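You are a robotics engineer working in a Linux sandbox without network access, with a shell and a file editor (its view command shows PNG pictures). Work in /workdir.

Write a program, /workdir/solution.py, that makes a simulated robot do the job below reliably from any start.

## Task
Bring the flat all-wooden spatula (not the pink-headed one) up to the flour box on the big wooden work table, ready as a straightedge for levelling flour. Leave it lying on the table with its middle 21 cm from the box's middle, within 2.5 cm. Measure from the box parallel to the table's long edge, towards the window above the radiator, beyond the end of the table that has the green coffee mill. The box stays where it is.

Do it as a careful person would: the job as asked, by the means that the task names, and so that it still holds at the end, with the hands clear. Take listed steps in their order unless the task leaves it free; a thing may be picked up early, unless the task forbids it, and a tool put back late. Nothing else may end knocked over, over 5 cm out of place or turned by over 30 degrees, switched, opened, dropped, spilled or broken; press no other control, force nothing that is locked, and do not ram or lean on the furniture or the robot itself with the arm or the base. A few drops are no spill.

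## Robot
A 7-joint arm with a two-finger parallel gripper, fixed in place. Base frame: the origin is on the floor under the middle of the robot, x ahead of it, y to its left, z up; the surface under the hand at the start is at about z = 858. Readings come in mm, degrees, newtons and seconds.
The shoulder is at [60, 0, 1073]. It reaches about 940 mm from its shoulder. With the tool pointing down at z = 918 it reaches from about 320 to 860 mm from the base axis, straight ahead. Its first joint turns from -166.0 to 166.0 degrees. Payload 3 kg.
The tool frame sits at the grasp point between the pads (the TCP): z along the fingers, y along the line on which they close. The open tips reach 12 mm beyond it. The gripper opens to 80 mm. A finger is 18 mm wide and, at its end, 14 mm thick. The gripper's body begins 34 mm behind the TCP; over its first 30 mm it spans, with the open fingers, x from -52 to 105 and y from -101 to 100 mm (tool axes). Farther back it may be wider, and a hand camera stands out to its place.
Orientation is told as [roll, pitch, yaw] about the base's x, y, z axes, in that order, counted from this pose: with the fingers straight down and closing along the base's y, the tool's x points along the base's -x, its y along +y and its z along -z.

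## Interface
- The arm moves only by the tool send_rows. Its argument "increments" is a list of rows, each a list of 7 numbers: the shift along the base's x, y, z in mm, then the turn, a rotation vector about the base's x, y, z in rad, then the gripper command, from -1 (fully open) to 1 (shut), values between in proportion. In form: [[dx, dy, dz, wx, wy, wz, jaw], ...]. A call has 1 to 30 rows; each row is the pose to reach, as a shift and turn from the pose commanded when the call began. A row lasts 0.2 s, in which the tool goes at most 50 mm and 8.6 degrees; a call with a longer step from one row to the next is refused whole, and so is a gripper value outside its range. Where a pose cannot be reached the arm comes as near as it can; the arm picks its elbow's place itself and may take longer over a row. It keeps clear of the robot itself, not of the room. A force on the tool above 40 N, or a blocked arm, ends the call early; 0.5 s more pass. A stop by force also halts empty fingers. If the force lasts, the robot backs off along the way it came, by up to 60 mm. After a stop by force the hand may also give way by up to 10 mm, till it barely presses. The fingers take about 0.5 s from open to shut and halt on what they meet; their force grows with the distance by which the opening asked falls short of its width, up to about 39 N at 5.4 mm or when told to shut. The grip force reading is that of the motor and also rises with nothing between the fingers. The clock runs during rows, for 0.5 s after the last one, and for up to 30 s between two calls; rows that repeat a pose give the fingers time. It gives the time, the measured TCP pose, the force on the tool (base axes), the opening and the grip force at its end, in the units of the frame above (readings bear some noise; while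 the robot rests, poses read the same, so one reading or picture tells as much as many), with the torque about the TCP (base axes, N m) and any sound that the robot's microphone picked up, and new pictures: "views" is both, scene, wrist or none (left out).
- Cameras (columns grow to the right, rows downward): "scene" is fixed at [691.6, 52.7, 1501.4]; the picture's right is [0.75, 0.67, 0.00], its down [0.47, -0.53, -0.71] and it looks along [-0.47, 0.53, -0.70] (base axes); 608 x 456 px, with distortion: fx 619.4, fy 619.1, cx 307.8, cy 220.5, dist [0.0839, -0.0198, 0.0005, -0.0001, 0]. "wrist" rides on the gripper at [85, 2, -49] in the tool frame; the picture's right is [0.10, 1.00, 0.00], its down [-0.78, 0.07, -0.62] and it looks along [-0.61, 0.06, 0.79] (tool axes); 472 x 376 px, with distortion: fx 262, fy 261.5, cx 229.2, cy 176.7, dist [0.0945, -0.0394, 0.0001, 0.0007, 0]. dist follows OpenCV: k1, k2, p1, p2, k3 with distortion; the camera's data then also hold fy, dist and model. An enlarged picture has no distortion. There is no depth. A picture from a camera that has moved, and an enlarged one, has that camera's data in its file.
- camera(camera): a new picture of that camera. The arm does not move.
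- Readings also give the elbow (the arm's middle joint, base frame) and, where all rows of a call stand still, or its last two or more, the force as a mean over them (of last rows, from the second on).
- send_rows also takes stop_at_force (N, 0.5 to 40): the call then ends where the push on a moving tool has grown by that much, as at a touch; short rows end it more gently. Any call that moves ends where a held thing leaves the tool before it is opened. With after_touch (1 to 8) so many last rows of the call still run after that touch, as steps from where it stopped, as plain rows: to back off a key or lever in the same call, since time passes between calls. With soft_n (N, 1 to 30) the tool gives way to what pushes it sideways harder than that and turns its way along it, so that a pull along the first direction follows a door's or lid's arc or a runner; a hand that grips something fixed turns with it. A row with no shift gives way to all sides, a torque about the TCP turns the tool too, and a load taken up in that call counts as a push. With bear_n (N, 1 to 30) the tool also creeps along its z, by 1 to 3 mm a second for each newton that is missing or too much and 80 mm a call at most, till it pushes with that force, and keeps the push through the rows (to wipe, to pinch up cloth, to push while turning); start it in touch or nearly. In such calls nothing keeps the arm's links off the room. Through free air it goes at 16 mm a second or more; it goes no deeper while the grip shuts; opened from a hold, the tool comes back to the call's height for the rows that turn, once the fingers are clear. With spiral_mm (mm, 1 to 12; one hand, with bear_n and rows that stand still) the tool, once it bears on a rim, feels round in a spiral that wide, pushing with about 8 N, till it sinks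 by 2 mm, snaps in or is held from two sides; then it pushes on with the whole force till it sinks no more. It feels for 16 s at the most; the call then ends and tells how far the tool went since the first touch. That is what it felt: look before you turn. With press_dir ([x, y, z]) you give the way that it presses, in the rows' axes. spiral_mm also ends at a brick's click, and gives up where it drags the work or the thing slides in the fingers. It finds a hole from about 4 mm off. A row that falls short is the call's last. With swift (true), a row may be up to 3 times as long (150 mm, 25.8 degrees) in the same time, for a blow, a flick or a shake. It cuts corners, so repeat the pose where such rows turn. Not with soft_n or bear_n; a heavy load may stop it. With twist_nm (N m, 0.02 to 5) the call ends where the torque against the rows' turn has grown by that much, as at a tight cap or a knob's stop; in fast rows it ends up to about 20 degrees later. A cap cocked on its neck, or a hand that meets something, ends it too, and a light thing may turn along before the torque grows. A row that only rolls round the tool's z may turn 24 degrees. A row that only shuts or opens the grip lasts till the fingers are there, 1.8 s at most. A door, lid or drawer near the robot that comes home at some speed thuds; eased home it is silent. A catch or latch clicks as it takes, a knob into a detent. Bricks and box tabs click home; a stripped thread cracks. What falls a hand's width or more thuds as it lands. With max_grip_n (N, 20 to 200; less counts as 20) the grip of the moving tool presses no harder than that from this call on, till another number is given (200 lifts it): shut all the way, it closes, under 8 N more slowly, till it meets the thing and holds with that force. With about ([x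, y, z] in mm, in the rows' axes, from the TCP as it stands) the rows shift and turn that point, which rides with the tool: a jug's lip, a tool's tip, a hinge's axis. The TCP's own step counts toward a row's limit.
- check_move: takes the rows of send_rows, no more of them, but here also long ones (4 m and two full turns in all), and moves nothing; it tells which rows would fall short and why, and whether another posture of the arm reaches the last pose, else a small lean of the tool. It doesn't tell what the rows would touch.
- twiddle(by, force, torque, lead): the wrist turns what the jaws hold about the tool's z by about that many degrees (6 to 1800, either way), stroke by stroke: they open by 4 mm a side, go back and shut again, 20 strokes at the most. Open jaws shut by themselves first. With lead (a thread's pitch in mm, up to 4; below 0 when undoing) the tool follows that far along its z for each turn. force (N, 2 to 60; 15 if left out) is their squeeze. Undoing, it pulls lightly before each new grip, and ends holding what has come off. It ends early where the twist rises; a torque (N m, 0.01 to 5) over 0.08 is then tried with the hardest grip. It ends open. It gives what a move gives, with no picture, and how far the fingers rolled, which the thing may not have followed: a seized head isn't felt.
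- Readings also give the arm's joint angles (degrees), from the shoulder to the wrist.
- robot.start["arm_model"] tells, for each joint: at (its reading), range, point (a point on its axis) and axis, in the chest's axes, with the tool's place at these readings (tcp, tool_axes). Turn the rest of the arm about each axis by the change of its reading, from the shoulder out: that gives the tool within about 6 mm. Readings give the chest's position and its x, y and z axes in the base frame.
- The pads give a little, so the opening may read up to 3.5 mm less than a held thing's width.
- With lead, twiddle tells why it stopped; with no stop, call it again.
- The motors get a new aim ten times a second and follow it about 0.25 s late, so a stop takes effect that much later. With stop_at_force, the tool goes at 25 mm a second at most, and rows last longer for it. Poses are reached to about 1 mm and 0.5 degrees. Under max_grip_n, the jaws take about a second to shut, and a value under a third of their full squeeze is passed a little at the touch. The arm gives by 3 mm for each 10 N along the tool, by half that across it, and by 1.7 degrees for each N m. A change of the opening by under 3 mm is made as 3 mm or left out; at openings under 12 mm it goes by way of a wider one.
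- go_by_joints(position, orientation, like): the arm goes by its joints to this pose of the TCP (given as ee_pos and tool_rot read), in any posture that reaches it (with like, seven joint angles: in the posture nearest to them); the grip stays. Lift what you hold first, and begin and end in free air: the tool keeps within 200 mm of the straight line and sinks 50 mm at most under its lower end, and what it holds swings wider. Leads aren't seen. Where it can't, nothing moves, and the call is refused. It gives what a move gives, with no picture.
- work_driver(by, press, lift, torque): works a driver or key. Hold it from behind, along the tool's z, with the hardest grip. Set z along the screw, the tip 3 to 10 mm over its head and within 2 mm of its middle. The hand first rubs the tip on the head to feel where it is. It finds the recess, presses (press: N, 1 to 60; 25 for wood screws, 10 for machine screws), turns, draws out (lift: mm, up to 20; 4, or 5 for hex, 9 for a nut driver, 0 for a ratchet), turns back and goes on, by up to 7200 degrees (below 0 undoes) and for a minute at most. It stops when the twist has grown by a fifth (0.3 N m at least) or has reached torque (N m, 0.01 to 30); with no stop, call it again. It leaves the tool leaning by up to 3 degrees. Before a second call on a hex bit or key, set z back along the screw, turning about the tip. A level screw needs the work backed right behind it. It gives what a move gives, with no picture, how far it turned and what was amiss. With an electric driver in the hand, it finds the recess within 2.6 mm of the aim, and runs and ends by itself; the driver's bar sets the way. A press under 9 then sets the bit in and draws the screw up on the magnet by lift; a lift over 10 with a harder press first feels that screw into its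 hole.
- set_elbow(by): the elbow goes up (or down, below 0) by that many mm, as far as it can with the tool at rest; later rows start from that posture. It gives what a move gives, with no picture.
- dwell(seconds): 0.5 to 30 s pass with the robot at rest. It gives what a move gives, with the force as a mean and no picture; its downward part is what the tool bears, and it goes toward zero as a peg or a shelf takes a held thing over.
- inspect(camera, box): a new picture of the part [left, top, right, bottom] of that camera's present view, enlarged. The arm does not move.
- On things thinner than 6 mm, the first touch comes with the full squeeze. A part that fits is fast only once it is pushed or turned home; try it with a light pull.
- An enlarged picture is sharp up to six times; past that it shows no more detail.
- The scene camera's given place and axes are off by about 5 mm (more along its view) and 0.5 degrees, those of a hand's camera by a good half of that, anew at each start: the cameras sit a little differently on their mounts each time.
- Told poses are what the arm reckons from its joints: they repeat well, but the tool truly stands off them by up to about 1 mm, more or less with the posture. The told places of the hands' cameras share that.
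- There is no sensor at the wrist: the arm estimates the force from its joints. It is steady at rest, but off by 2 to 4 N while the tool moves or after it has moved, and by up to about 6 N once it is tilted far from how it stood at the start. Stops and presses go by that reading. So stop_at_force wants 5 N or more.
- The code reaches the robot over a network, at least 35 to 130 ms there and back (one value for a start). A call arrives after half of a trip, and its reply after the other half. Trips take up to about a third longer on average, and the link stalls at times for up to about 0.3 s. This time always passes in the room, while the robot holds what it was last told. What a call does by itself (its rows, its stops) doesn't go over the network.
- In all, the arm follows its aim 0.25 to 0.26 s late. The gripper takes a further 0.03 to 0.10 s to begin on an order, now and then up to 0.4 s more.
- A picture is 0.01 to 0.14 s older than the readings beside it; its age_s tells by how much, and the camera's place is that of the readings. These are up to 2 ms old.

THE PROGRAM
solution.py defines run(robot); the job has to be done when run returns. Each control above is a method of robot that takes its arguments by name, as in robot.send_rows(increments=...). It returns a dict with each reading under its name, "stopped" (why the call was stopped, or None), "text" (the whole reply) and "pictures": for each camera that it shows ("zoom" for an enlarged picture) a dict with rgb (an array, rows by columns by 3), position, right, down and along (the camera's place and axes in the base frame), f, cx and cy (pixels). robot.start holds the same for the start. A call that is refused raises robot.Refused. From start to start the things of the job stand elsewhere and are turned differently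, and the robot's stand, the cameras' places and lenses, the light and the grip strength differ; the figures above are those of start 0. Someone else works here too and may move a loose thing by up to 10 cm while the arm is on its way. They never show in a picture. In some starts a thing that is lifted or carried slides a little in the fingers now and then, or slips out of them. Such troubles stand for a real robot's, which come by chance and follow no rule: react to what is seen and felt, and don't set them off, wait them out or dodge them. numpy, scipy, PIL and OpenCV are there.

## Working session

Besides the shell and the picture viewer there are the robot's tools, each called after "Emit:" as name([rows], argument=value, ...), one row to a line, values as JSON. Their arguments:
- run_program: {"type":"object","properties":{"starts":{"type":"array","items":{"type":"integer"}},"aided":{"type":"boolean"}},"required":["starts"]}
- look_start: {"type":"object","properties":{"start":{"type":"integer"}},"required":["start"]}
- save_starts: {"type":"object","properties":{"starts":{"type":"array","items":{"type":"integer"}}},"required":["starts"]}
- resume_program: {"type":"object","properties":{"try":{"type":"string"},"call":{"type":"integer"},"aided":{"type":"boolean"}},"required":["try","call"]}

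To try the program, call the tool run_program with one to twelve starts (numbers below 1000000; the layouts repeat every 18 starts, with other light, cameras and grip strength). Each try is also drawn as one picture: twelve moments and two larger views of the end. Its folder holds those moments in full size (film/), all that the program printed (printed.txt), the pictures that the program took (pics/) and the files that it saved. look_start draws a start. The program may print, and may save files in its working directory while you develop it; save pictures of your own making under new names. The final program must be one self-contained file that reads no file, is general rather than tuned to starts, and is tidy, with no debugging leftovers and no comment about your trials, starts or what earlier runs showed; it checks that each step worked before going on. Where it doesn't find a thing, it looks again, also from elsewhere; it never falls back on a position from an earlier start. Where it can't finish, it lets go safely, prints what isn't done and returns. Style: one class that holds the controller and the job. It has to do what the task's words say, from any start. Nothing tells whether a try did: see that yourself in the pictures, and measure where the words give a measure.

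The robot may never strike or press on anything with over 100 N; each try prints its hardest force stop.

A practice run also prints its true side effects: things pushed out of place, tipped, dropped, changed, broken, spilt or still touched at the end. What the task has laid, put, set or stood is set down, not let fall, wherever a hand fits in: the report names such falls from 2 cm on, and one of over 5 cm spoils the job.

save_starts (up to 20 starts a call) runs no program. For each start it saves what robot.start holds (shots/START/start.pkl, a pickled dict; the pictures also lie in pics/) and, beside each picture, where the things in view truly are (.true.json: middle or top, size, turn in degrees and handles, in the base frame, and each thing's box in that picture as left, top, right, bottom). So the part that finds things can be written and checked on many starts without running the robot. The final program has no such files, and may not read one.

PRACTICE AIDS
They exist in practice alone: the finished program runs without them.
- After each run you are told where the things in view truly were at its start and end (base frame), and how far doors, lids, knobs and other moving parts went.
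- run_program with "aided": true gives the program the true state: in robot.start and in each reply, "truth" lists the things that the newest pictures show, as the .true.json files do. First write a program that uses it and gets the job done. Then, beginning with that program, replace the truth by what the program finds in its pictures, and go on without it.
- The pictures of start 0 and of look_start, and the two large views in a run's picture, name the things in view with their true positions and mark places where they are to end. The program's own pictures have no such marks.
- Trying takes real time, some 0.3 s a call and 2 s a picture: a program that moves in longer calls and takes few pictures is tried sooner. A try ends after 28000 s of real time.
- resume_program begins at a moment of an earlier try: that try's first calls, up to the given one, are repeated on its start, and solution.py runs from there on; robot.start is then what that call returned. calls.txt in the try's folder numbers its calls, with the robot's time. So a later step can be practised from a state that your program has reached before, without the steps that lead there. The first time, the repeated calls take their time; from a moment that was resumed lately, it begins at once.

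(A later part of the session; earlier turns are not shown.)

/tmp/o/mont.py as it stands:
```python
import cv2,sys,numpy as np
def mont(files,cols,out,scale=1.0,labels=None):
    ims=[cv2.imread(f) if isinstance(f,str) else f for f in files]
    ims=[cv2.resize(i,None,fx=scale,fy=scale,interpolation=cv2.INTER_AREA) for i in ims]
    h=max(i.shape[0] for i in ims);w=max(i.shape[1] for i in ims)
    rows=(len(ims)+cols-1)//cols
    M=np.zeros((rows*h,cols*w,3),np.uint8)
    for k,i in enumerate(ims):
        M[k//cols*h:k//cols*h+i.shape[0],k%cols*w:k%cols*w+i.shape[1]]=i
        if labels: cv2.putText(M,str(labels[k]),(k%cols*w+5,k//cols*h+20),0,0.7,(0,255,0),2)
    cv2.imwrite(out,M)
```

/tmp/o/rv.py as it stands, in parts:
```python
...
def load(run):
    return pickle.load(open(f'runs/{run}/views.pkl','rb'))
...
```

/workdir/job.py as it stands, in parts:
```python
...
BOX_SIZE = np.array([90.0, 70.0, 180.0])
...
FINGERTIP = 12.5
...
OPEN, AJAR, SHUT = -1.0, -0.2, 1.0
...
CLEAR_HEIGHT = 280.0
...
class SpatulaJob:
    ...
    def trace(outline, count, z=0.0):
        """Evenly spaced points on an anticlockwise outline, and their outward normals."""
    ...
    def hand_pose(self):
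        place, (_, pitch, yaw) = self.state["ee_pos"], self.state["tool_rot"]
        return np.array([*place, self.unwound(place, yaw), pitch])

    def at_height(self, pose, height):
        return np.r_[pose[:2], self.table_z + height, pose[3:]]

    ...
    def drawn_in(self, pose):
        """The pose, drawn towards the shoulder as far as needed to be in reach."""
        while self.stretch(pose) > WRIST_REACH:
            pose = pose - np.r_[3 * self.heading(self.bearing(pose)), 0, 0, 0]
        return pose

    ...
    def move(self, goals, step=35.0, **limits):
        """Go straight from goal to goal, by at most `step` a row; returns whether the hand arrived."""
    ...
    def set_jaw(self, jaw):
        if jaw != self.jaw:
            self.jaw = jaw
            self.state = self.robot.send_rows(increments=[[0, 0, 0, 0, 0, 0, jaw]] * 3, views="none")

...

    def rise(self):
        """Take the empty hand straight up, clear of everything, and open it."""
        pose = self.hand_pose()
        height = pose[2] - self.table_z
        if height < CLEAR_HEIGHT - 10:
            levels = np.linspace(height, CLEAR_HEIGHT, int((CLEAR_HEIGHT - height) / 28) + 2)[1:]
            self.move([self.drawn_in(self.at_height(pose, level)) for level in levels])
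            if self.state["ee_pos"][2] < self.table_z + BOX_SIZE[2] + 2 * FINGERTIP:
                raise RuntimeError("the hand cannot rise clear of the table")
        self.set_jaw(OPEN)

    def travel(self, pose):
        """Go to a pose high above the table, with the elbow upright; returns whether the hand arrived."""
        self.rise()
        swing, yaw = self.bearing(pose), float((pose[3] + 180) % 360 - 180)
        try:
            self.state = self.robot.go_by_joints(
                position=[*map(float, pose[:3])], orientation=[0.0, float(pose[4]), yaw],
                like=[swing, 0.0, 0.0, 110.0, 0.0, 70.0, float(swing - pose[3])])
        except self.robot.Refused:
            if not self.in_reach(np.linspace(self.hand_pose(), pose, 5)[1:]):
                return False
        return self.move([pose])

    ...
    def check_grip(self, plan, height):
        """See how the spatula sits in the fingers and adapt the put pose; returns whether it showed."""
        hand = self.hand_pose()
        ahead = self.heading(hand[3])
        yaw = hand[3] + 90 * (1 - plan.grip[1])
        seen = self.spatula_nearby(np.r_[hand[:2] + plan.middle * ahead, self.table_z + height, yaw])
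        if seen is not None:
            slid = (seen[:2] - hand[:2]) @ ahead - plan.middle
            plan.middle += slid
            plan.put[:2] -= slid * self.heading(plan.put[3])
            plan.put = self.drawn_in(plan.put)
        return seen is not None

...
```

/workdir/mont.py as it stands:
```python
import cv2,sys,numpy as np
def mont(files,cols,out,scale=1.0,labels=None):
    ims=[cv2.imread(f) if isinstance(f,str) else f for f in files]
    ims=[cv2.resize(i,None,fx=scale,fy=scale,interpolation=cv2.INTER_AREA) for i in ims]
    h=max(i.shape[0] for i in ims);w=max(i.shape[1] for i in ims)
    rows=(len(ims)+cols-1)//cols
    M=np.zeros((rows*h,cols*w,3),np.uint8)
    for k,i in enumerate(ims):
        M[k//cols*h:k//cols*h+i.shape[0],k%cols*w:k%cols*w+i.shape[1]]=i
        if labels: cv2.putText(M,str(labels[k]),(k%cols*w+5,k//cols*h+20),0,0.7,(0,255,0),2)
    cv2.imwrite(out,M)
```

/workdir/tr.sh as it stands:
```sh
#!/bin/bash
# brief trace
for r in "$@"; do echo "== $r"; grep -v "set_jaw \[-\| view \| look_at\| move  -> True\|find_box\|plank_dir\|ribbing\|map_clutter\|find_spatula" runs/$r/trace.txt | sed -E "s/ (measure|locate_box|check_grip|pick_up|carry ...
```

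```bash
cd /workdir && W=420 ./tr.sh 036_start3015; tail -12 runs/036_start3015/trace.txt | cut -c1-250; W=200 ./tr.sh 036_start3017 036_start3019| grep -v "locate_box\|STOP"
```

```text
== 036_start3015
20.2 locate_box -> [[604.0, 569.0, 865.8, 83.2], [v4, v5]] [0.1, [554.0, 771.0, 875.8, 181.2]] [0.7]
32.1 measure -> [414.1, 179.0, 865.8, 85.8] [[604.0, 569.0, 865.8, 83.2], 865.75, -6.5] [5.5]
35.2 plan [[414.1, 179.0, 865.8, 85.8], [580.2, 360.3]] -> {cost: 4.34, grip: [0, 1], pick: [414.1, 179.0, 878.2, 85.8, 0.0], put: [580.2, 360.3, 878.2, 121.8, 0.0], middle: 0, via: [457.2, 269.7, 878.2, 85.8, 0.0]}  [0.5]
38.2 box_has_moved [] -> False  [0.0]
STOP send_rows 49.9 [580.6, 360.4, 877.5] [-1.3, 1.1, 1.2] stopped in row 21: the force on the tool changed by as much as was asked; the commanded pose now lies on the rows line, as far along as the tool got
49.9 move  -> False [580.6, 360.4, 877.5, 121.8, 0.1] q[33, 29, 2, 108, -2, 43, -86] o48.0 stopped in row 21: the force on the tool changed by as much  [0.0]
49.9 feel_down -> -0.75  [0.0]
64.0 spatula_nearby [[414.1, 179.0, 865.8, 85.8]] -> [418.1, 178.7, 865.8, 86.0] [0.99, [418.1, 178.7, 865.8, 86.0]] [0.0]
67.8 spatula_nearby [[414.1, 179.0, 865.0, 85.8]] -> [418.6, 178.7, 865.0, 84.8] [0.99, [418.6, 178.7, 865.0, 84.8]] [0.0]
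69.3 set_jaw [1.0] -> None [413.4, 178.8, 880.8, 85.7, -0.2] q[27, -4, 0, 157, 1, 27, -60] o10.2  [0.0]
69.3 spatula_nearby [[413.4, 178.8, 865.0, 85.7]] -> [413.4, 178.8, 865.0, 85.7] [1.0, [413.4, 178.8, 865.0, 85.7]] [0.0]
69.3 check_grip -> True  [0.0]
69.3 pick_up -> True  [0.1]
69.3 box_has_moved [] -> False  [0.3]
71.1 carry -> None  [0.0]
STOP send_rows 71.6 [414.1, 178.4, 906.8] [-1.1, 0.9, 1.3] stopped in row 1: the held thing left the tool; the commanded pose is now the measured one
71.6 move  -> False [414.1, 178.4, 906.8, 85.7, 0.3] q[27, -8, 0, 156, -1, 32, -58] o0.0 stopped in row 1: the held thing left the tool; the commande [0.0]
69.3 spatula_nearby [[413.4, 178.8, 865.0, 85.7]] -> [413.4, 178.8, 865.0, 85.7] [1.0, [413.4, 178.8, 865.0, 85.7]] [0.0]
69.3 check_grip [{'cost': 4.34, 'grip': [0, 1], 'pick': [414.1, 179.0, 880.8, 85.8, 0.0], 'put': [580.2, 360.3, 880.8, 121.8, 0.0], 'middle': 0.0, 'body': '..', 'via': [457.2, 269.7, 880.8, 85.8, 0.0]}, 0.0] -> True  [0.0]
69.3 pick_up [{'cost': 4.34, 'grip': [0, 1], 'pick': [414.1, 179.0, 880.8, 85.8, 0.0], 'put': [580.2, 360.3, 880.8, 121.8, 0.0], 'middle': 0.0, 'body': '..', 'via': [457.2, 269.7, 880.8, 85.8, 0.0]}, [414.1, 179.0, 865.8, 85.8]] -> True  [0.1]
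69.3 view ['scene'] -> v14  [0.0]
69.3 find_box ['v14'] -> [[0.38, [395.0, 184.0, 869.2, 77.2]], [0.32, [327.0, 200.0, 858.0, 83.5]], [0.31, [446.0, 172.0, 858.2, 77.0]]]  [0.3]
69.3 box_has_moved [] -> False  [0.3]
71.1 move  -> True [413.8, 178.4, 903.5, 85.7, 0.4] q[27, -8, 0, 156, -1, 31, -58] o0.0  [0.0]
71.1 carry [{'cost': 4.34, 'grip': [0, 1], 'pick': [414.1, 179.0, 880.8, 85.8, 0.0], 'put': [580.2, 360.3, 880.8, 121.8, 0.0], 'middle': 0.0, 'body': '..', 'via': [457.2, 269.7, 880.8, 85.8, 0.0]}] -> None  [0.0]
STOP send_rows 71.6 [414.1, 178.4, 906.8] [-1.1, 0.9, 1.3] stopped in row 1: the held thing left the tool; the commanded pose is now the measured one
71.6 move  -> False [414.1, 178.4, 906.8, 85.7, 0.3] q[27, -8, 0, 156, -1, 32, -58] o0.0 stopped in row 1: the held thing left the tool; the commande [0.0]
74.0 move  -> True [413.6, 178.5, 1145.0, 85.7, 0.3] q[27, -29, 0, 137, 0, 73, -59] o0.0  [0.0]
75.5 set_jaw [-1.0] -> None [413.6, 178.4, 1144.8, 85.7, 0.4] q[27, -29, 0, 137, 0, 73, -59] o80.0  [0.0]
== 036_start3017
35.0 measure -> [453.5, 457.7, 852.8, 107.8] [[574.0, 857.0, 852.8, 96.8], 852.75, 6.0] [5.1]
38.0 plan [[453.5, 457.7, 852.8, 107.8], [596.0, 648.2]] -> {cost: 4.51, grip: [-35, 1], pick: [464.2, 424.4, 865.2, 107.9, -10.0], put: [575.3, 619.9, 865.2, 53.9, -10.0], middle: 35, via: [519.8, 52
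44.8 spatula_nearby [[453.5, 457.7, 852.8, 107.8]] -> None [0.24, [468.4, 462.4, 852.8, 106.4]] [0.0]
44.8 pick_up -> False  [0.0]
67.8 measure -> [463.7, 552.8, 852.8, 107.4] [[574.0, 857.0, 852.5, 96.0], 852.75, 6.0] [4.8]
70.3 plan [[463.7, 552.8, 852.8, 107.4], [596.0, 648.2]] -> {cost: 0.56, grip: [-85, 1], pick: [489.1, 471.7, 865.2, 107.4, 0.0], put: [552.7, 575.0, 865.2, 59.4, 0.0], middle: 85, via: [560.9, 563.3,
77.2 spatula_nearby [[463.7, 552.8, 852.8, 107.4]] -> [462.8, 552.7, 852.8, 107.4] [0.99, [462.8, 552.7, 852.8, 107.4]] [0.1]
82.2 move  -> False [489.8, 471.3, 865.2, 107.5, 0.0] q[46, 31, 2, 108, -2, 42, -59] o48.1 stopped in row 21: the force on the tool changed by as much  [0.0]
82.2 feel_down -> -0.05  [0.0]
83.9 spatula_nearby [[463.7, 552.8, 852.7, 107.4]] -> [463.7, 552.8, 852.7, 107.4] [0.95, [463.7, 552.8, 852.7, 107.4]] [0.1]
85.4 set_jaw [1.0] -> None [488.7, 471.6, 868.2, 107.0, 0.0] q[46, 30, 2, 108, -2, 42, -58] o11.0  [0.0]
85.4 spatula_nearby [[463.8, 552.9, 852.7, 107.0]] -> [463.8, 552.9, 852.7, 107.0] [1.0, [463.8, 552.9, 852.7, 107.0]] [0.1]
85.4 check_grip -> True  [0.1]
85.4 pick_up -> True  [0.2]
85.4 box_has_moved [] -> False  [0.4]
91.3 spatula_nearby [[596.0, 647.4, 874.7, 59.6]] -> [595.8, 627.8, 874.7, 63.6] [0.55, [595.8, 627.8, 874.7, 63.6]] [0.1]
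91.3 check_grip -> True  [0.1]
96.8 move  -> False [561.2, 590.2, 868.2, 59.4, -0.1] q[52, 56, -4, 62, 4, 62, -11] o11.0 stopped in row 18: the force on the tool changed by as much  [0.0]
96.8 feel_down -> 0.0  [0.0]
96.8 carry -> None  [0.1]
113.2 measure -> [606.9, 664.4, 852.7, 59.0] [[574.0, 857.0, 852.7, 96.2], 852.7, 6.0] [2.2]
116.9 plan [[606.9, 664.4, 852.7, 59.0], [596.0, 648.2]] -> {cost: 0.01, grip: [-85, 1], pick: [563.1, 591.5, 865.2, 58.9, 0.0], put: [552.1, 575.3, 865.2, 58.9, 0.0], middle: 85, via: [557.6, 583.4, 
123.7 spatula_nearby [[606.9, 664.4, 852.7, 59.0]] -> [606.4, 664.4, 852.7, 59.7] [0.99, [606.4, 664.4, 852.7, 59.7]] [0.1]
127.6 spatula_nearby [[606.9, 664.4, 852.7, 59.0]] -> [605.4, 663.9, 852.7, 59.7] [0.96, [605.4, 663.9, 852.7, 59.7]] [0.1]
129.1 set_jaw [1.0] -> None [563.3, 591.3, 868.5, 58.7, -0.1] q[50, 57, 0, 61, 0, 63, -9] o11.0  [0.0]
129.1 spatula_nearby [[607.5, 663.9, 852.7, 58.7]] -> [607.7, 663.4, 852.7, 59.4] [0.99, [607.7, 663.4, 852.7, 59.4]] [0.1]
129.1 check_grip -> True  [0.1]
129.1 pick_up -> True  [0.2]
129.1 box_has_moved [] -> False  [0.3]
131.9 spatula_nearby [[595.6, 647.6, 874.7, 58.8]] -> [603.2, 641.9, 874.7, 56.0] [0.85, [603.2, 641.9, 874.7, 56.0]] [0.1]
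131.9 check_grip -> True  [0.1]
137.2 move  -> False [553.1, 576.2, 868.3, 58.8, -0.1] q[49, 52, 0, 70, 0, 58, -9] o11.0 stopped in row 19: the force on the tool changed by as much  [0.0]
137.2 feel_down -> -0.2  [0.0]
137.2 carry -> None  [0.1]
152.2 measure -> [598.5, 648.5, 852.7, 58.6] [[574.0, 856.0, 853.2, 96.0], 852.7, 6.0] [2.1]
== 036_start3019
33.7 measure -> [388.7, 134.0, 862.2, 91.4] [[665.0, 536.0, 862.2, 84.0], 862.25, -6.5] [5.3]
37.3 plan [[388.7, 134.0, 862.2, 91.4], [641.2, 327.3]] -> {cost: 0.6, grip: [-85, 1], pick: [390.7, 49.0, 874.8, 91.4, 0.0], put: [705.7, 272.0, 874.8, 139.4, 0.0], middle: 85, via: [508.2, 280.5, 87
41.1 box_has_moved [] -> False  [0.0]
52.4 move  -> False [706.1, 271.9, 877.2, 139.3, 0.1] q[20, 39, 3, 90, -3, 50, -115] o48.0 stopped in row 19: the force on the tool changed by as much  [0.0]
52.4 feel_down -> 2.45  [0.0]
67.6 spatula_nearby [[388.7, 134.0, 862.2, 91.4]] -> None [0.16, [396.2, 91.7, 862.2, 94.4]] [0.1]
67.6 pick_up -> False  [0.1]
90.9 measure -> [472.9, 135.9, 862.2, 86.0] [[665.0, 536.0, 861.8, 84.2], 862.25, -6.5] [5.0]
94.1 plan [[472.9, 135.9, 862.2, 86.0], [641.2, 327.3]] -> {cost: 0.53, grip: [-85, 1], pick: [466.9, 51.1, 874.8, 86.0, 0.0], put: [574.2, 275.1, 874.8, 38.0, 0.0], middle: 85, via: [480.5, 203.1, 87
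100.9 spatula_nearby [[472.9, 135.9, 862.2, 86.0]] -> [472.9, 135.9, 862.2, 86.0] [1.0, [472.9, 135.9, 862.2, 86.0]] [0.1]
104.4 spatula_nearby [[472.9, 135.9, 864.7, 86.0]] -> [473.9, 135.4, 864.7, 85.4] [0.99, [473.9, 135.4, 864.7, 85.4]] [0.1]
106.0 set_jaw [1.0] -> None [466.6, 50.8, 880.6, 85.9, 0.2] q[8, -2, -1, 154, 0, 28, -78] o11.2  [0.0]
106.0 spatula_nearby [[472.7, 135.6, 864.7, 85.9]] -> [472.7, 135.6, 864.7, 85.9] [1.0, [472.7, 135.6, 864.7, 85.9]] [0.1]
106.0 check_grip -> True  [0.1]
106.0 pick_up -> True  [0.2]
106.0 box_has_moved [] -> False  [0.2]
113.2 spatula_nearby [[641.2, 327.7, 886.7, 38.0]] -> [641.2, 327.7, 886.7, 38.2] [0.99, [641.2, 327.7, 886.7, 38.2]] [0.1]
113.2 check_grip -> True  [0.1]
118.5 move  -> False [574.0, 274.7, 880.1, 37.6, 0.2] q[19, 22, 9, 120, -6, 39, -6] o11.0 stopped in row 19: the force on the tool changed by as much  [0.0]
118.5 feel_down -> -0.5  [0.0]
118.5 carry -> None  [0.1]
133.6 measure -> [640.8, 325.5, 864.7, 37.5] [[665.0, 536.0, 861.7, 83.8], 864.7, -6.5] [2.1]
```

```bash
cd /workdir && python3 - <<'E'
s=open('job.py').read()
a=s.index("    def rise(");b=s.index("    def travel(")
s=s[:a]+'''    def rise(self):
        """Take the empty hand straight up, clear of everything, and open it.

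        A slip that is noticed late ends the first move early, so a second one may be needed.
        """
        for _ in range(2):
            pose = self.hand_pose()
            height = pose[2] - self.table_z
            if height < CLEAR_HEIGHT - 10:
                levels = np.linspace(height, CLEAR_HEIGHT, int((CLEAR_HEIGHT - height) / 28) + 2)[1:]
                self.move([self.drawn_in(self.at_height(pose, level)) for level in levels])
        if self.state["ee_pos"][2] < self.table_z + BOX_SIZE[2] + 2 * FINGERTIP:
            raise RuntimeError("the hand cannot rise clear of the table")
        self.set_jaw(OPEN)

'''+s[b:]
open('job.py','w').write(s)
E
cat > t27.py <<'E'
from rv import *
import re
V=load('036_start3017');T=open('runs/036_start3017/trace.txt').read().splitlines()
ns=[int(re.search(r'-> v(\d+)',T[i-2])[1]) for i,l in enumerate(T) if ' check_grip ' in l]
mont([V[n][1]['rgb'][...,::-1].copy() for n in ns],4,'pics/m.png',1,ns)
E
python3 t27.py; for f in runs/0{24,25,26,36}*/trace.txt; do echo -n "$(dirname $f | cut -c6-): "; grep -B1 "check_grip.*22.0\] ->" $f | grep spatula_nearby | sed -E 's/.*\[([01]\.[0-9]+), \[.*/\1/' | tr '\n' ' '; echo -n " | "; done
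```

```text
024_start1015: 0.97  | 024_start2017:  | 024_start2030: 0.87  | 024_start2046: 1.0  | 024_start2050:  | 024_start2057: 0.98  | 024_start2059: 0.96  | 024_start2068:  | 024_start2069: 0.96  | 024_start2072: 0.9  | 024_start2093: 0.87  | 024_start2094:  | 025_start2005: 0.98  | 025_start2009: 0.9  | 025_start2016: 1.0  | 025_start2017: 0.83  | 025_start2043: 0.99  | 025_start2050:  | 025_start2054: 1.0  | 025_start2066: 0.73  | 025_start2094: 0.95  | 025_start2101: 0.99  | 025_start2104: 1.0  | 025_start2105: 0.8  | 026_start2050: 0.99  | 026_start2057: 0.99  | 026_start2072: 1.0  | 036_start3006: 0.97  | 036_start3007: 0.94  | 036_start3009: 0.98  | 036_start3010: 0.96  | 036_start3012: 0.96  | 036_start3013: 0.99  | 036_start3014: 0.99  | 036_start3015:  | 036_start3017: 0.55 0.85  | 036_start3018: 1.0  | 036_start3019: 0.99  | 036_start85333: 0.97  | 
```

View /workdir/pics/m.png

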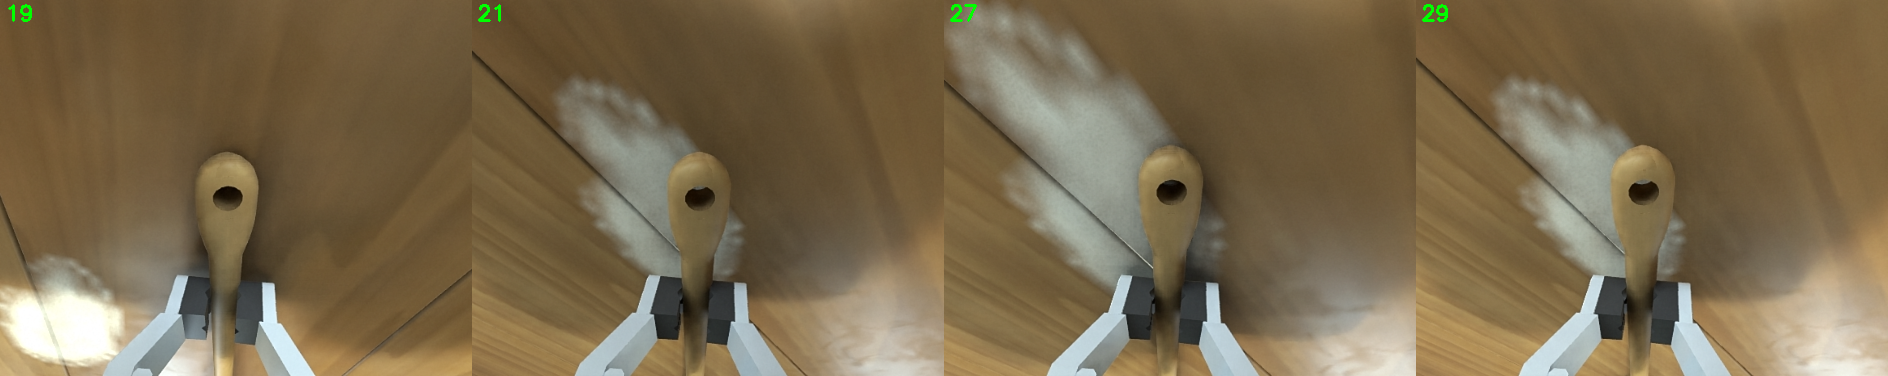

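```bash
cd /workdir && python3 - <<'E'
s=open('job.py').read()
a="""        if seen is not None:
            slid ="""
assert s.count(a)==1
s=s.replace(a,"""        # The pads keep the handle square to the hand, so a skewed fit says nothing about sliding.
        if seen is not None and abs(seen[3] - yaw) < 2.5:
            slid =""")
open('job.py','w').write(s)
E
cp job.py job_v7.py; cp job.py solution.py; awk 'length>115{print FILENAME": "FNR": "length}' job.py; python3 -c "import solution"; sed -n '/def holding/,$p' solution.py
```

```text
    def holding(self):
        return self.jaw == SHUT and 6 < self.state["opening"] < 20

    def check_grip(self, plan, height):
        """See how the spatula sits in the fingers and adapt the put pose; returns whether it showed."""
        hand = self.hand_pose()
        ahead = self.heading(hand[3])
        yaw = hand[3] + 90 * (1 - plan.grip[1])
        seen = self.spatula_nearby(np.r_[hand[:2] + plan.middle * ahead, self.table_z + height, yaw])
        # The pads keep the handle square to the hand, so a skewed fit says nothing about sliding.
        if seen is not None and abs(seen[3] - yaw) < 2.5:
            slid = (seen[:2] - hand[:2]) @ ahead - plan.middle
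            plan.middle += slid
            plan.put[:2] -= slid * self.heading(plan.put[3])
            plan.put = self.drawn_in(plan.put)
        return seen is not None

    def approach(self, plan):
        """Bring the fingers down over the grip; returns whether they arrived.

        A folded arm does not touch gently, so for a grip near the robot the table is felt at the goal.
        """
        if self.felt_z is None and self.apart(plan.pick, SHOULDER) < FOLDED_WITHIN:
            if not self.go_over(plan.put) or self.box_has_moved() or not self.descend(plan.put):
                return False
            self.feel_table(plan.put)
            if not self.go_over(plan.pick):
                return False
        return self.descend(plan.pick)

    def pick_up(self, plan, spatula):
        """Straddle the handle and grip it just above the table; returns whether the spatula is held.

        The hand gives up if the handle no longer shows between its fingers, unless it gave up at
        this very place before and the view from above then proved the spatula to be there.
        """
        def still_there(z):
            return proven or self.spatula_nearby(np.r_[spatula[:2], z, spatula[3]]) is not None

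        proven = any(self.apart(spatula, place) < 10 for place in self.missed_at)
        arrived = self.approach(plan)
        present = not arrived or still_there(self.table_z)
        if arrived and present:
            if self.felt_z is None:
                self.feel_table(plan.pick)
            plan.pick[2] = self.felt_z + self.tip_depth(plan.pick) + GRIP_GAP
            arrived = self.move([plan.pick], step=1.5, stop_at_force=TOUCH_FORCE)
            present = still_there(self.felt_z)
            if arrived and present:
                self.set_jaw(SHUT)
            if self.holding():
                self.table_z = self.felt_z
                plan.pick[2] = plan.via[2] = plan.put[2] = self.state["ee_pos"][2]
                present = self.check_grip(plan, 0.0) or proven
                if present:
                    return True
            self.felt_z = None
        if present:
            self.failed_grips.append(plan.grip)
        else:
            self.missed_at.append(spatula)
        return False

    def carry(self, plan):
        """Carry the spatula low over the table and lower it onto the goal, unless it slips on the way."""
        lift = np.array([0, 0, CARRY_HEIGHT, 0, 0])
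        if not (self.move([plan.pick + lift], step=6) and self.holding()):
            return
        if not (self.move([plan.via + lift, plan.put + lift], step=16) and self.holding()):
            return
        self.check_grip(plan, CARRY_HEIGHT)
        if not (self.move([plan.put + lift], step=8) and self.holding()):
            return
        if self.feel_down(plan.put, plan.put[2] - self.table_z) > 8 and self.holding():
            # Something is in the way underneath: go back to where the table was free.
            self.failed_grips.append(plan.grip)
            self.move([plan.put + lift, plan.via + lift, plan.pick + lift], step=16)

    def let_go(self):
        """Set down whatever is held, release it and take the hand clear."""
        if self.jaw == SHUT and self.state["opening"] > 2:
            resting = self.tip_depth(self.hand_pose()) + GRIP_GAP
            if self.state["ee_pos"][2] > self.table_z + resting + 4:
                self.feel_down(self.hand_pose(), resting)
            self.set_jaw(AJAR)
            self.move([self.hand_pose() + [0, 0, 20, 0, 0]], step=8)
        self.rise()

    def work(self):
        views = self.survey()
        spatula = self.measure([fit for view in views for fit in self.find_box(view)],
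                               [fit for view in views[:2] for fit in self.find_spatula(view)])
        for _ in range(ATTEMPTS):
            if self.apart(spatula, self.goal()) < CLOSE_ENOUGH:
                break
            plan, left_at = self.plan(spatula, self.goal()), spatula
            if plan and self.pick_up(plan, spatula) and not self.box_has_moved():
                self.carry(plan)
                if not self.holding():
                    print("The spatula slipped out of the fingers; looking for it again.")
                left_at = self.placed(self.hand_pose(), [(plan.middle, 0, 0)])[0]
            self.let_go()
            spatula = self.measure([(1.0, self.box)], [(0.7, left_at)])
        miss = self.apart(spatula, self.goal())
        if miss > TOLERANCE:
            raise RuntimeError(f"the spatula still lies {miss:.0f} mm from its place by the flour box")
        print(f"Done: the spatula lies {miss:.0f} mm from its place by the flour box.")

    def run(self):
        try:
            self.work()
        except (RuntimeError, self.robot.Refused) as problem:
            print(f"Not done: {problem}.")
            try:
                self.let_go()
            except (RuntimeError, self.robot.Refused) as stuck:
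                print(f"The hand is not clear: {stuck}.")


def run(robot):
    SpatulaJob(robot).run()
```

Emit:
run_program(starts=[4014,4015,4016,4017,4018,4019,4020,4021,4022,4023,4024,4025])

```text
start 4014: the program ran to its end; ended at 140 s after 92 calls; force stops 0; side effects: none; picture: runs/037_start4014/film.png
truly, at the start (base frame, mm): wooden spatula middle [322.0, 462.0, 869.0], turned 80.0 degrees; work table top [780.0, 640.0, 864.0], turned 97.0 degrees; timer dial middle [553.0, 233.0, 914.0], turned to 0.0 degrees (shut 0.0, open 330.0); wind-up timer middle [553.0, 233.0, 884.0], turned -76.0 degrees; stewed apple piece middle [415.0, -114.0, 879.0], turned 142.0 degrees; stewed apple bowl middle [436.0, -131.0, 890.0], turned 142.0 degrees; stewed apple piece middle [457.0, -132.0, 879.0], turned 142.0 degrees; stewed apple piece middle [428.0, -152.0, 878.0], turned 148.0 degrees; cheese cube middle [673.0, 80.0, 883.0], turned 151.0 degrees; cheese cube middle [691.0, 112.0, 883.0], turned 151.0 degrees; saucer middle [698.0, 87.0, 875.0], turned 17.0 degrees; cheese cube middle [705.0, 62.0, 883.0], turned 151.0 degrees; cheese cube middle [723.0, 94.0, 883.0], turned 151.0 degrees
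truly, at the end (base frame, mm): wooden spatula middle [535.0, 575.0, 870.0], turned 59.0 degrees; work table top [780.0, 640.0, 864.0], turned 97.0 degrees; timer dial middle [553.0, 233.0, 914.0], turned to 0.0 degrees (shut 0.0, open 330.0); wind-up timer middle [553.0, 233.0, 884.0], turned -76.0 degrees; flour box middle [507.0, 782.0, 954.0], turned 97.0 degrees
truly, parts that move: timer dial turns from 0 (shut) to 330 (open) degrees: 0 at the start, 0 to 0 on the way, 0 at the end
The spatula slipped out of the fingers; looking for it again.
Done: the spatula lies 2 mm from its place by the flour box.

start 4015: the program ran to its end; ended at 189 s after 125 calls; force stops 0; side effects: none; picture: runs/037_start4015/film.png
truly, at the start (base frame, mm): wooden spatula middle [497.0, 128.0, 864.0], turned 89.0 degrees; timer dial middle [641.0, 127.0, 908.0], turned to 0.0 degrees (shut 0.0, open 330.0); wind-up timer middle [641.0, 127.0, 878.0], turned -149.0 degrees; cheese cube middle [647.0, -41.0, 877.0], turned 101.0 degrees; cheese cube middle [683.0, -34.0, 877.0], turned 101.0 degrees; cheese cube middle [654.0, -78.0, 877.0], turned 101.0 degrees; saucer middle [669.0, -56.0, 869.0], turned -33.0 degrees; stewed apple piece middle [407.0, -169.0, 873.0], turned 97.0 degrees
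truly, at the end (base frame, mm): wooden spatula middle [563.0, 505.0, 864.0], turned 46.0 degrees; work table top [841.0, 497.0, 858.0], turned 88.0 degrees; flour box middle [573.0, 714.0, 948.0], turned 88.0 degrees; timer dial middle [641.0, 127.0, 908.0], turned to 0.0 degrees (shut 0.0, open 330.0); wind-up timer middle [641.0, 127.0, 878.0], turned -149.0 degrees
truly, parts that move: timer dial turns from 0 (shut) to 330 (open) degrees: 0 at the start, 0 to 0 on the way, 0 at the end; food mill crank turns from 0 (shut) to 360 (open) degrees: -0 at the start, -0 to -0 on the way, -0 at the end; mill paddle turns from 0 (shut) to 360 (open) degrees: -0 at the start, -0 to -0 on the way, -0 at the end
The spatula slipped out of the fingers; looking for it again.
Done: the spatula lies 4 mm from its place by the flour box.

start 4016: the program ran to its end; ended at 174 s after 128 calls; force stops 0; side effects: none; picture: runs/037_start4016/film.png
truly, at the start (base frame, mm): wooden spatula middle [689.0, 213.0, 868.0], turned 131.0 degrees; work table top [812.0, 475.0, 862.0], turned 142.0 degrees; flour box middle [472.0, 617.0, 952.0], turned 142.0 degrees; silicone spatula middle [131.0, 338.0, 869.0], turned 130.0 degrees
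truly, at the end (base frame, mm): wooden spatula middle [635.0, 492.0, 868.0], turned 104.0 degrees; work table top [812.0, 475.0, 862.0], turned 142.0 degrees; flour box middle [472.0, 617.0, 952.0], turned 142.0 degrees
truly, parts that move: timer dial turns from 0 (shut) to 330 (open) degrees: 0 at the start, 0 to 0 on the way, 0 at the end; mill paddle turns from 0 (shut) to 360 (open) degrees: -0 at the start, -0 to -0 on the way, -0 at the end; food mill crank turns from 0 (shut) to 360 (open) degrees: -0 at the start, -0 to -0 on the way, -0 at the end
The spatula slipped out of the fingers; looking for it again.
The spatula slipped out of the fingers; looking for it again.
Done: the spatula lies 3 mm from its place by the flour box.

start 4017: the program ran to its end; ended at 99 s after 67 calls; force stops 0; side effects: none; picture: runs/037_start4017/film.png
truly, at the start (base frame, mm): wooden spatula middle [417.0, 380.0, 875.0], turned 82.0 degrees; work table top [856.0, 430.0, 870.0], turned 85.0 degrees; flour box middle [577.0, 572.0, 960.0], turned 85.0 degrees; silicone spatula middle [459.0, 775.0, 876.0], turned 111.0 degrees
truly, at the end (base frame, mm): wooden spatula middle [563.0, 363.0, 875.0], turned 46.0 degrees; work table top [856.0, 430.0, 870.0], turned 85.0 degrees; timer dial middle [574.0, 60.0, 920.0], turned to 0.0 degrees (shut 0.0, open 330.0); wind-up timer middle [574.0, 60.0, 890.0], turned -54.0 degrees; flour box middle [577.0, 572.0, 960.0], turned 85.0 degrees
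truly, parts that move: timer dial turns from 0 (shut) to 330 (open) degrees: 0 at the start, 0 to 0 on the way, 0 at the end
Done: the spatula lies 3 mm from its place by the flour box.

start 4018: the program ran to its end; ended at 83 s after 57 calls; force stops 0; side effects: none; picture: runs/037_start4018/film.png
truly, at the start (base frame, mm): wooden spatula middle [361.0, 537.0, 864.0], turned 95.0 degrees
truly, at the end (base frame, mm): wooden spatula middle [571.0, 371.0, 864.0], turned 125.0 degrees; work table top [856.0, 416.0, 858.0], turned 84.0 degrees; timer dial middle [568.0, 55.0, 908.0], turned to 0.0 degrees (shut 0.0, open 330.0); wind-up timer middle [568.0, 55.0, 878.0], turned -135.0 degrees; flour box middle [595.0, 579.0, 948.0], turned 84.0 degrees
truly, parts that move: timer dial turns from 0 (shut) to 330 (open) degrees: 0 at the start, 0 to 0 on the way, 0 at the end
Done: the spatula lies 3 mm from its place by the flour box.

start 4019: the program ran to its end; ended at 147 s after 113 calls; force stops 0; side effects: none; picture: runs/037_start4019/film.png
truly, at the start (base frame, mm): wooden spatula middle [516.0, 469.0, 863.0], turned 95.0 degrees; timer dial middle [637.0, 222.0, 908.0], turned to 0.0 degrees (shut 0.0, open 330.0); wind-up timer middle [637.0, 222.0, 878.0], turned -55.0 degrees; stewed apple bowl middle [415.0, -234.0, 883.0], turned 149.0 degrees; cheese cube middle [679.0, -23.0, 877.0], turned 143.0 degrees; cheese cube middle [701.0, 6.0, 877.0], turned 143.0 degrees; saucer middle [705.0, -20.0, 869.0], turned 9.0 degrees; cheese cube middle [709.0, -45.0, 877.0], turned 143.0 degrees; cheese cube middle [731.0, -16.0, 877.0], turned 143.0 degrees
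truly, at the end (base frame, mm): wooden spatula middle [619.0, 514.0, 863.0], turned 59.0 degrees; work table top [802.0, 542.0, 858.0], turned 96.0 degrees; timer dial middle [637.0, 222.0, 908.0], turned to 0.0 degrees (shut 0.0, open 330.0); wind-up timer middle [637.0, 222.0, 878.0], turned -55.0 degrees; flour box middle [594.0, 721.0, 948.0], turned 96.0 degrees; food mill crank middle [961.0, 364.0, 1090.0], turned to -0.0 degrees (shut 0.0, open 360.0)
truly, parts that move: timer dial turns from 0 (shut) to 330 (open) degrees: 0 at the start, 0 to 0 on the way, 0 at the end; food mill crank turns from 0 (shut) to 360 (open) degrees: -0 at the start, -0 to -0 on the way, -0 at the end; mill paddle turns from 0 (shut) to 360 (open) degrees: -0 at the start, -0 to -0 on the way, -0 at the end
The spatula slipped out of the fingers; looking for it again.
The spatula slipped out of the fingers; looking for it again.
Done: the spatula lies 3 mm from its place by the flour box.

start 4020: the program ran to its end; ended at 134 s after 92 calls; force stops 0; side effects: none; picture: runs/037_start4020/film.png
truly, at the start (base frame, mm): wooden spatula middle [273.0, 486.0, 862.0], turned 86.0 degrees; work table top [803.0, 477.0, 856.0], turned 91.0 degrees; timer dial middle [515.0, 93.0, 906.0], turned to 0.0 degrees (shut 0.0, open 330.0); wind-up timer middle [515.0, 93.0, 876.0], turned -111.0 degrees; cheese cube middle [608.0, -64.0, 876.0], turned 112.0 degrees; cheese cube middle [643.0, -50.0, 876.0], turned 112.0 degrees; saucer middle [633.0, -74.0, 868.0], turned -21.0 degrees; cheese cube middle [622.0, -98.0, 876.0], turned 112.0 degrees
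truly, at the end (base frame, mm): wooden spatula middle [573.0, 508.0, 862.0], turned 50.0 degrees; work table top [803.0, 477.0, 856.0], turned 91.0 degrees; flour box middle [567.0, 718.0, 946.0], turned 91.0 degrees; timer dial middle [515.0, 93.0, 906.0], turned to 0.0 degrees (shut 0.0, open 330.0); wind-up timer middle [515.0, 93.0, 876.0], turned -111.0 degrees
truly, parts that move: timer dial turns from 0 (shut) to 330 (open) degrees: 0 at the start, 0 to 0 on the way, 0 at the end; mill paddle turns from 0 (shut) to 360 (open) degrees: -0 at the start, -0 to -0 on the way, -0 at the end
Done: the spatula lies 4 mm from its place by the flour box.

start 4021: the program ran to its end; ended at 123 s after 78 calls; force stops 0; side effects: none; picture: runs/037_start4021/film.png
truly, at the start (base frame, mm): wooden spatula middle [167.0, 373.0, 871.0], turned 126.0 degrees; work table top [530.0, 610.0, 865.0], turned 130.0 degrees; flour box middle [230.0, 863.0, 955.0], turned 130.0 degrees
truly, at the end (base frame, mm): wooden spatula middle [365.0, 705.0, 871.0], turned 90.0 degrees; work table top [530.0, 610.0, 865.0], turned 130.0 degrees; flour box middle [230.0, 863.0, 955.0], turned 130.0 degrees; food mill crank middle [762.0, 552.0, 1097.0], turned to -0.0 degrees (shut 0.0, open 360.0); mill paddle middle [733.0, 587.0, 1013.0], turned to -0.0 degrees (shut 0.0, open 360.0)
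truly, parts that move: timer dial turns from 0 (shut) to 330 (open) degrees: 0 at the start, 0 to 0 on the way, 0 at the end; food mill crank turns from 0 (shut) to 360 (open) degrees: -0 at the start, -0 to -0 on the way, -0 at the end; mill paddle turns from 0 (shut) to 360 (open) degrees: -0 at the start, -0 to -0 on the way, -0 at the end
Done: the spatula lies 1 mm from its place by the flour box.

start 4022: the program ran to its end; ended at 205 s after 144 calls; force stops 0; side effects: none; picture: runs/037_start4022/film.png
truly, at the start (base frame, mm): wooden spatula middle [359.0, 408.0, 870.0], turned 74.0 degrees; work table top [801.0, 557.0, 864.0], turned 91.0 degrees; stewed apple piece middle [422.0, -91.0, 879.0], turned 104.0 degrees; timer dial middle [611.0, 236.0, 914.0], turned to 0.0 degrees (shut 0.0, open 330.0); stewed apple bowl middle [428.0, -117.0, 890.0], turned 104.0 degrees; wind-up timer middle [611.0, 236.0, 884.0], turned -94.0 degrees; stewed apple piece middle [409.0, -129.0, 878.0], turned 110.0 degrees; stewed apple piece middle [444.0, -131.0, 879.0], turned 103.0 degrees; cheese cube middle [628.0, -28.0, 883.0], turned 75.0 degrees; cheese cube middle [619.0, -63.0, 883.0], turned 75.0 degrees; saucer middle [641.0, -50.0, 876.0], turned -58.0 degrees; cheese cube middle [664.0, -37.0, 883.0], turned 75.0 degrees; cheese cube middle [654.0, -73.0, 883.0], turned 75.0 degrees
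truly, at the end (base frame, mm): wooden spatula middle [535.0, 636.0, 870.0], turned 52.0 degrees; work table top [801.0, 557.0, 864.0], turned 91.0 degrees; flour box middle [524.0, 840.0, 954.0], turned 91.0 degrees; timer dial middle [611.0, 236.0, 914.0], turned to 0.0 degrees (shut 0.0, open 330.0); wind-up timer middle [611.0, 236.0, 884.0], turned -94.0 degrees
truly, parts that move: timer dial turns from 0 (shut) to 330 (open) degrees: 0 at the start, 0 to 0 on the way, 0 at the end; coffee mill crank turns from 0 (shut) to 360 (open) degrees: 0 at the start, 0 to 0 on the way, 0 at the end
The spatula slipped out of the fingers; looking for it again.
The spatula slipped out of the fingers; looking for it again.
Done: the spatula lies 1 mm from its place by the flour box.

start 4023: the program ran to its end; ended at 103 s after 66 calls; force stops 0; side effects: none; picture: runs/037_start4023/film.png
truly, at the start (base frame, mm): wooden spatula middle [418.0, 185.0, 873.0], turned 86.0 degrees; timer dial middle [552.0, 107.0, 917.0], turned to 0.0 degrees (shut 0.0, open 330.0); wind-up timer middle [552.0, 107.0, 887.0], turned -148.0 degrees; cheese cube middle [581.0, -55.0, 886.0], turned 131.0 degrees; cheese cube middle [608.0, -31.0, 886.0], turned 131.0 degrees; saucer middle [607.0, -57.0, 878.0], turned -3.0 degrees; cheese cube middle [605.0, -83.0, 886.0], turned 131.0 degrees; cheese cube middle [633.0, -59.0, 886.0], turned 131.0 degrees
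truly, at the end (base frame, mm): wooden spatula middle [580.0, 366.0, 873.0], turned 122.0 degrees; work table top [853.0, 446.0, 867.0], turned 84.0 degrees; timer dial middle [552.0, 107.0, 917.0], turned to 0.0 degrees (shut 0.0, open 330.0); wind-up timer middle [552.0, 107.0, 887.0], turned -148.0 degrees; flour box middle [606.0, 575.0, 957.0], turned 84.0 degrees
truly, parts that move: timer dial turns from 0 (shut) to 330 (open) degrees: 0 at the start, 0 to 0 on the way, 0 at the end
Done: the spatula lies 2 mm from its place by the flour box.

start 4024: the program ran to its end; ended at 85 s after 57 calls; force stops 0; side effects: none; picture: runs/037_start4024/film.png
truly, at the start (base frame, mm): wooden spatula middle [290.0, 533.0, 874.0], turned 113.0 degrees; work table top [770.0, 520.0, 868.0], turned 94.0 degrees; silicone spatula middle [227.0, 823.0, 874.0], turned 81.0 degrees
truly, at the end (base frame, mm): wooden spatula middle [512.0, 617.0, 874.0], turned 132.0 degrees; work table top [770.0, 520.0, 868.0], turned 94.0 degrees; flour box middle [502.0, 823.0, 958.0], turned 94.0 degrees; timer dial middle [533.0, 186.0, 918.0], turned to 0.0 degrees (shut 0.0, open 330.0)
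truly, parts that move: timer dial turns from 0 (shut) to 330 (open) degrees: 0 at the start, 0 to 0 on the way, 0 at the end
Done: the spatula lies 7 mm from its place by the flour box.

start 4025: the program ran to its end; ended at 111 s after 82 calls; force stops 0; side effects: none; picture: runs/037_start4025/film.png
truly, at the start (base frame, mm): wooden spatula middle [450.0, 460.0, 875.0], turned 108.0 degrees; work table top [784.0, 621.0, 870.0], turned 96.0 degrees; timer dial middle [569.0, 284.0, 920.0], turned to 0.0 degrees (shut 0.0, open 330.0); wind-up timer middle [569.0, 284.0, 890.0], turned -61.0 degrees; cheese cube middle [621.0, 77.0, 889.0], turned 110.0 degrees; cheese cube middle [656.0, 90.0, 889.0], turned 110.0 degrees; cheese cube middle [634.0, 43.0, 889.0], turned 110.0 degrees; saucer middle [645.0, 66.0, 881.0], turned -24.0 degrees; cheese cube middle [668.0, 55.0, 889.0], turned 110.0 degrees; stewed apple piece middle [459.0, -90.0, 884.0], turned 55.0 degrees; stewed apple piece middle [498.0, -79.0, 885.0], turned 49.0 degrees; stewed apple bowl middle [479.0, -99.0, 895.0], turned 49.0 degrees; stewed apple piece middle [478.0, -120.0, 885.0], turned 49.0 degrees
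truly, at the end (base frame, mm): wooden spatula middle [593.0, 652.0, 875.0], turned 54.0 degrees; work table top [784.0, 621.0, 870.0], turned 96.0 degrees; timer dial middle [569.0, 284.0, 920.0], turned to 0.0 degrees (shut 0.0, open 330.0); wind-up timer middle [569.0, 284.0, 890.0], turned -61.0 degrees; flour box middle [570.0, 859.0, 960.0], turned 96.0 degrees; food mill crank middle [945.0, 445.0, 1102.0], turned to -0.0 degrees (shut 0.0, open 360.0)
truly, parts that move: timer dial turns from 0 (shut) to 330 (open) degrees: 0 at the start, 0 to 0 on the way, 0 at the end; food mill crank turns from 0 (shut) to 360 (open) degrees: -0 at the start, -0 to -0 on the way, -0 at the end; mill paddle turns from 0 (shut) to 360 (open) degrees: -0 at the start, -0 to -0 on the way, -0 at the end
Done: the spatula lies 4 mm from its place by the flour box.
```

```bash
cd /workdir && cmp job.py solution.py && cmp solution.py runs/037_start4025/solution.py && echo same; ls runs | tail -4
```

```text
same
037_start4022
037_start4023
037_start4024
037_start4025
```

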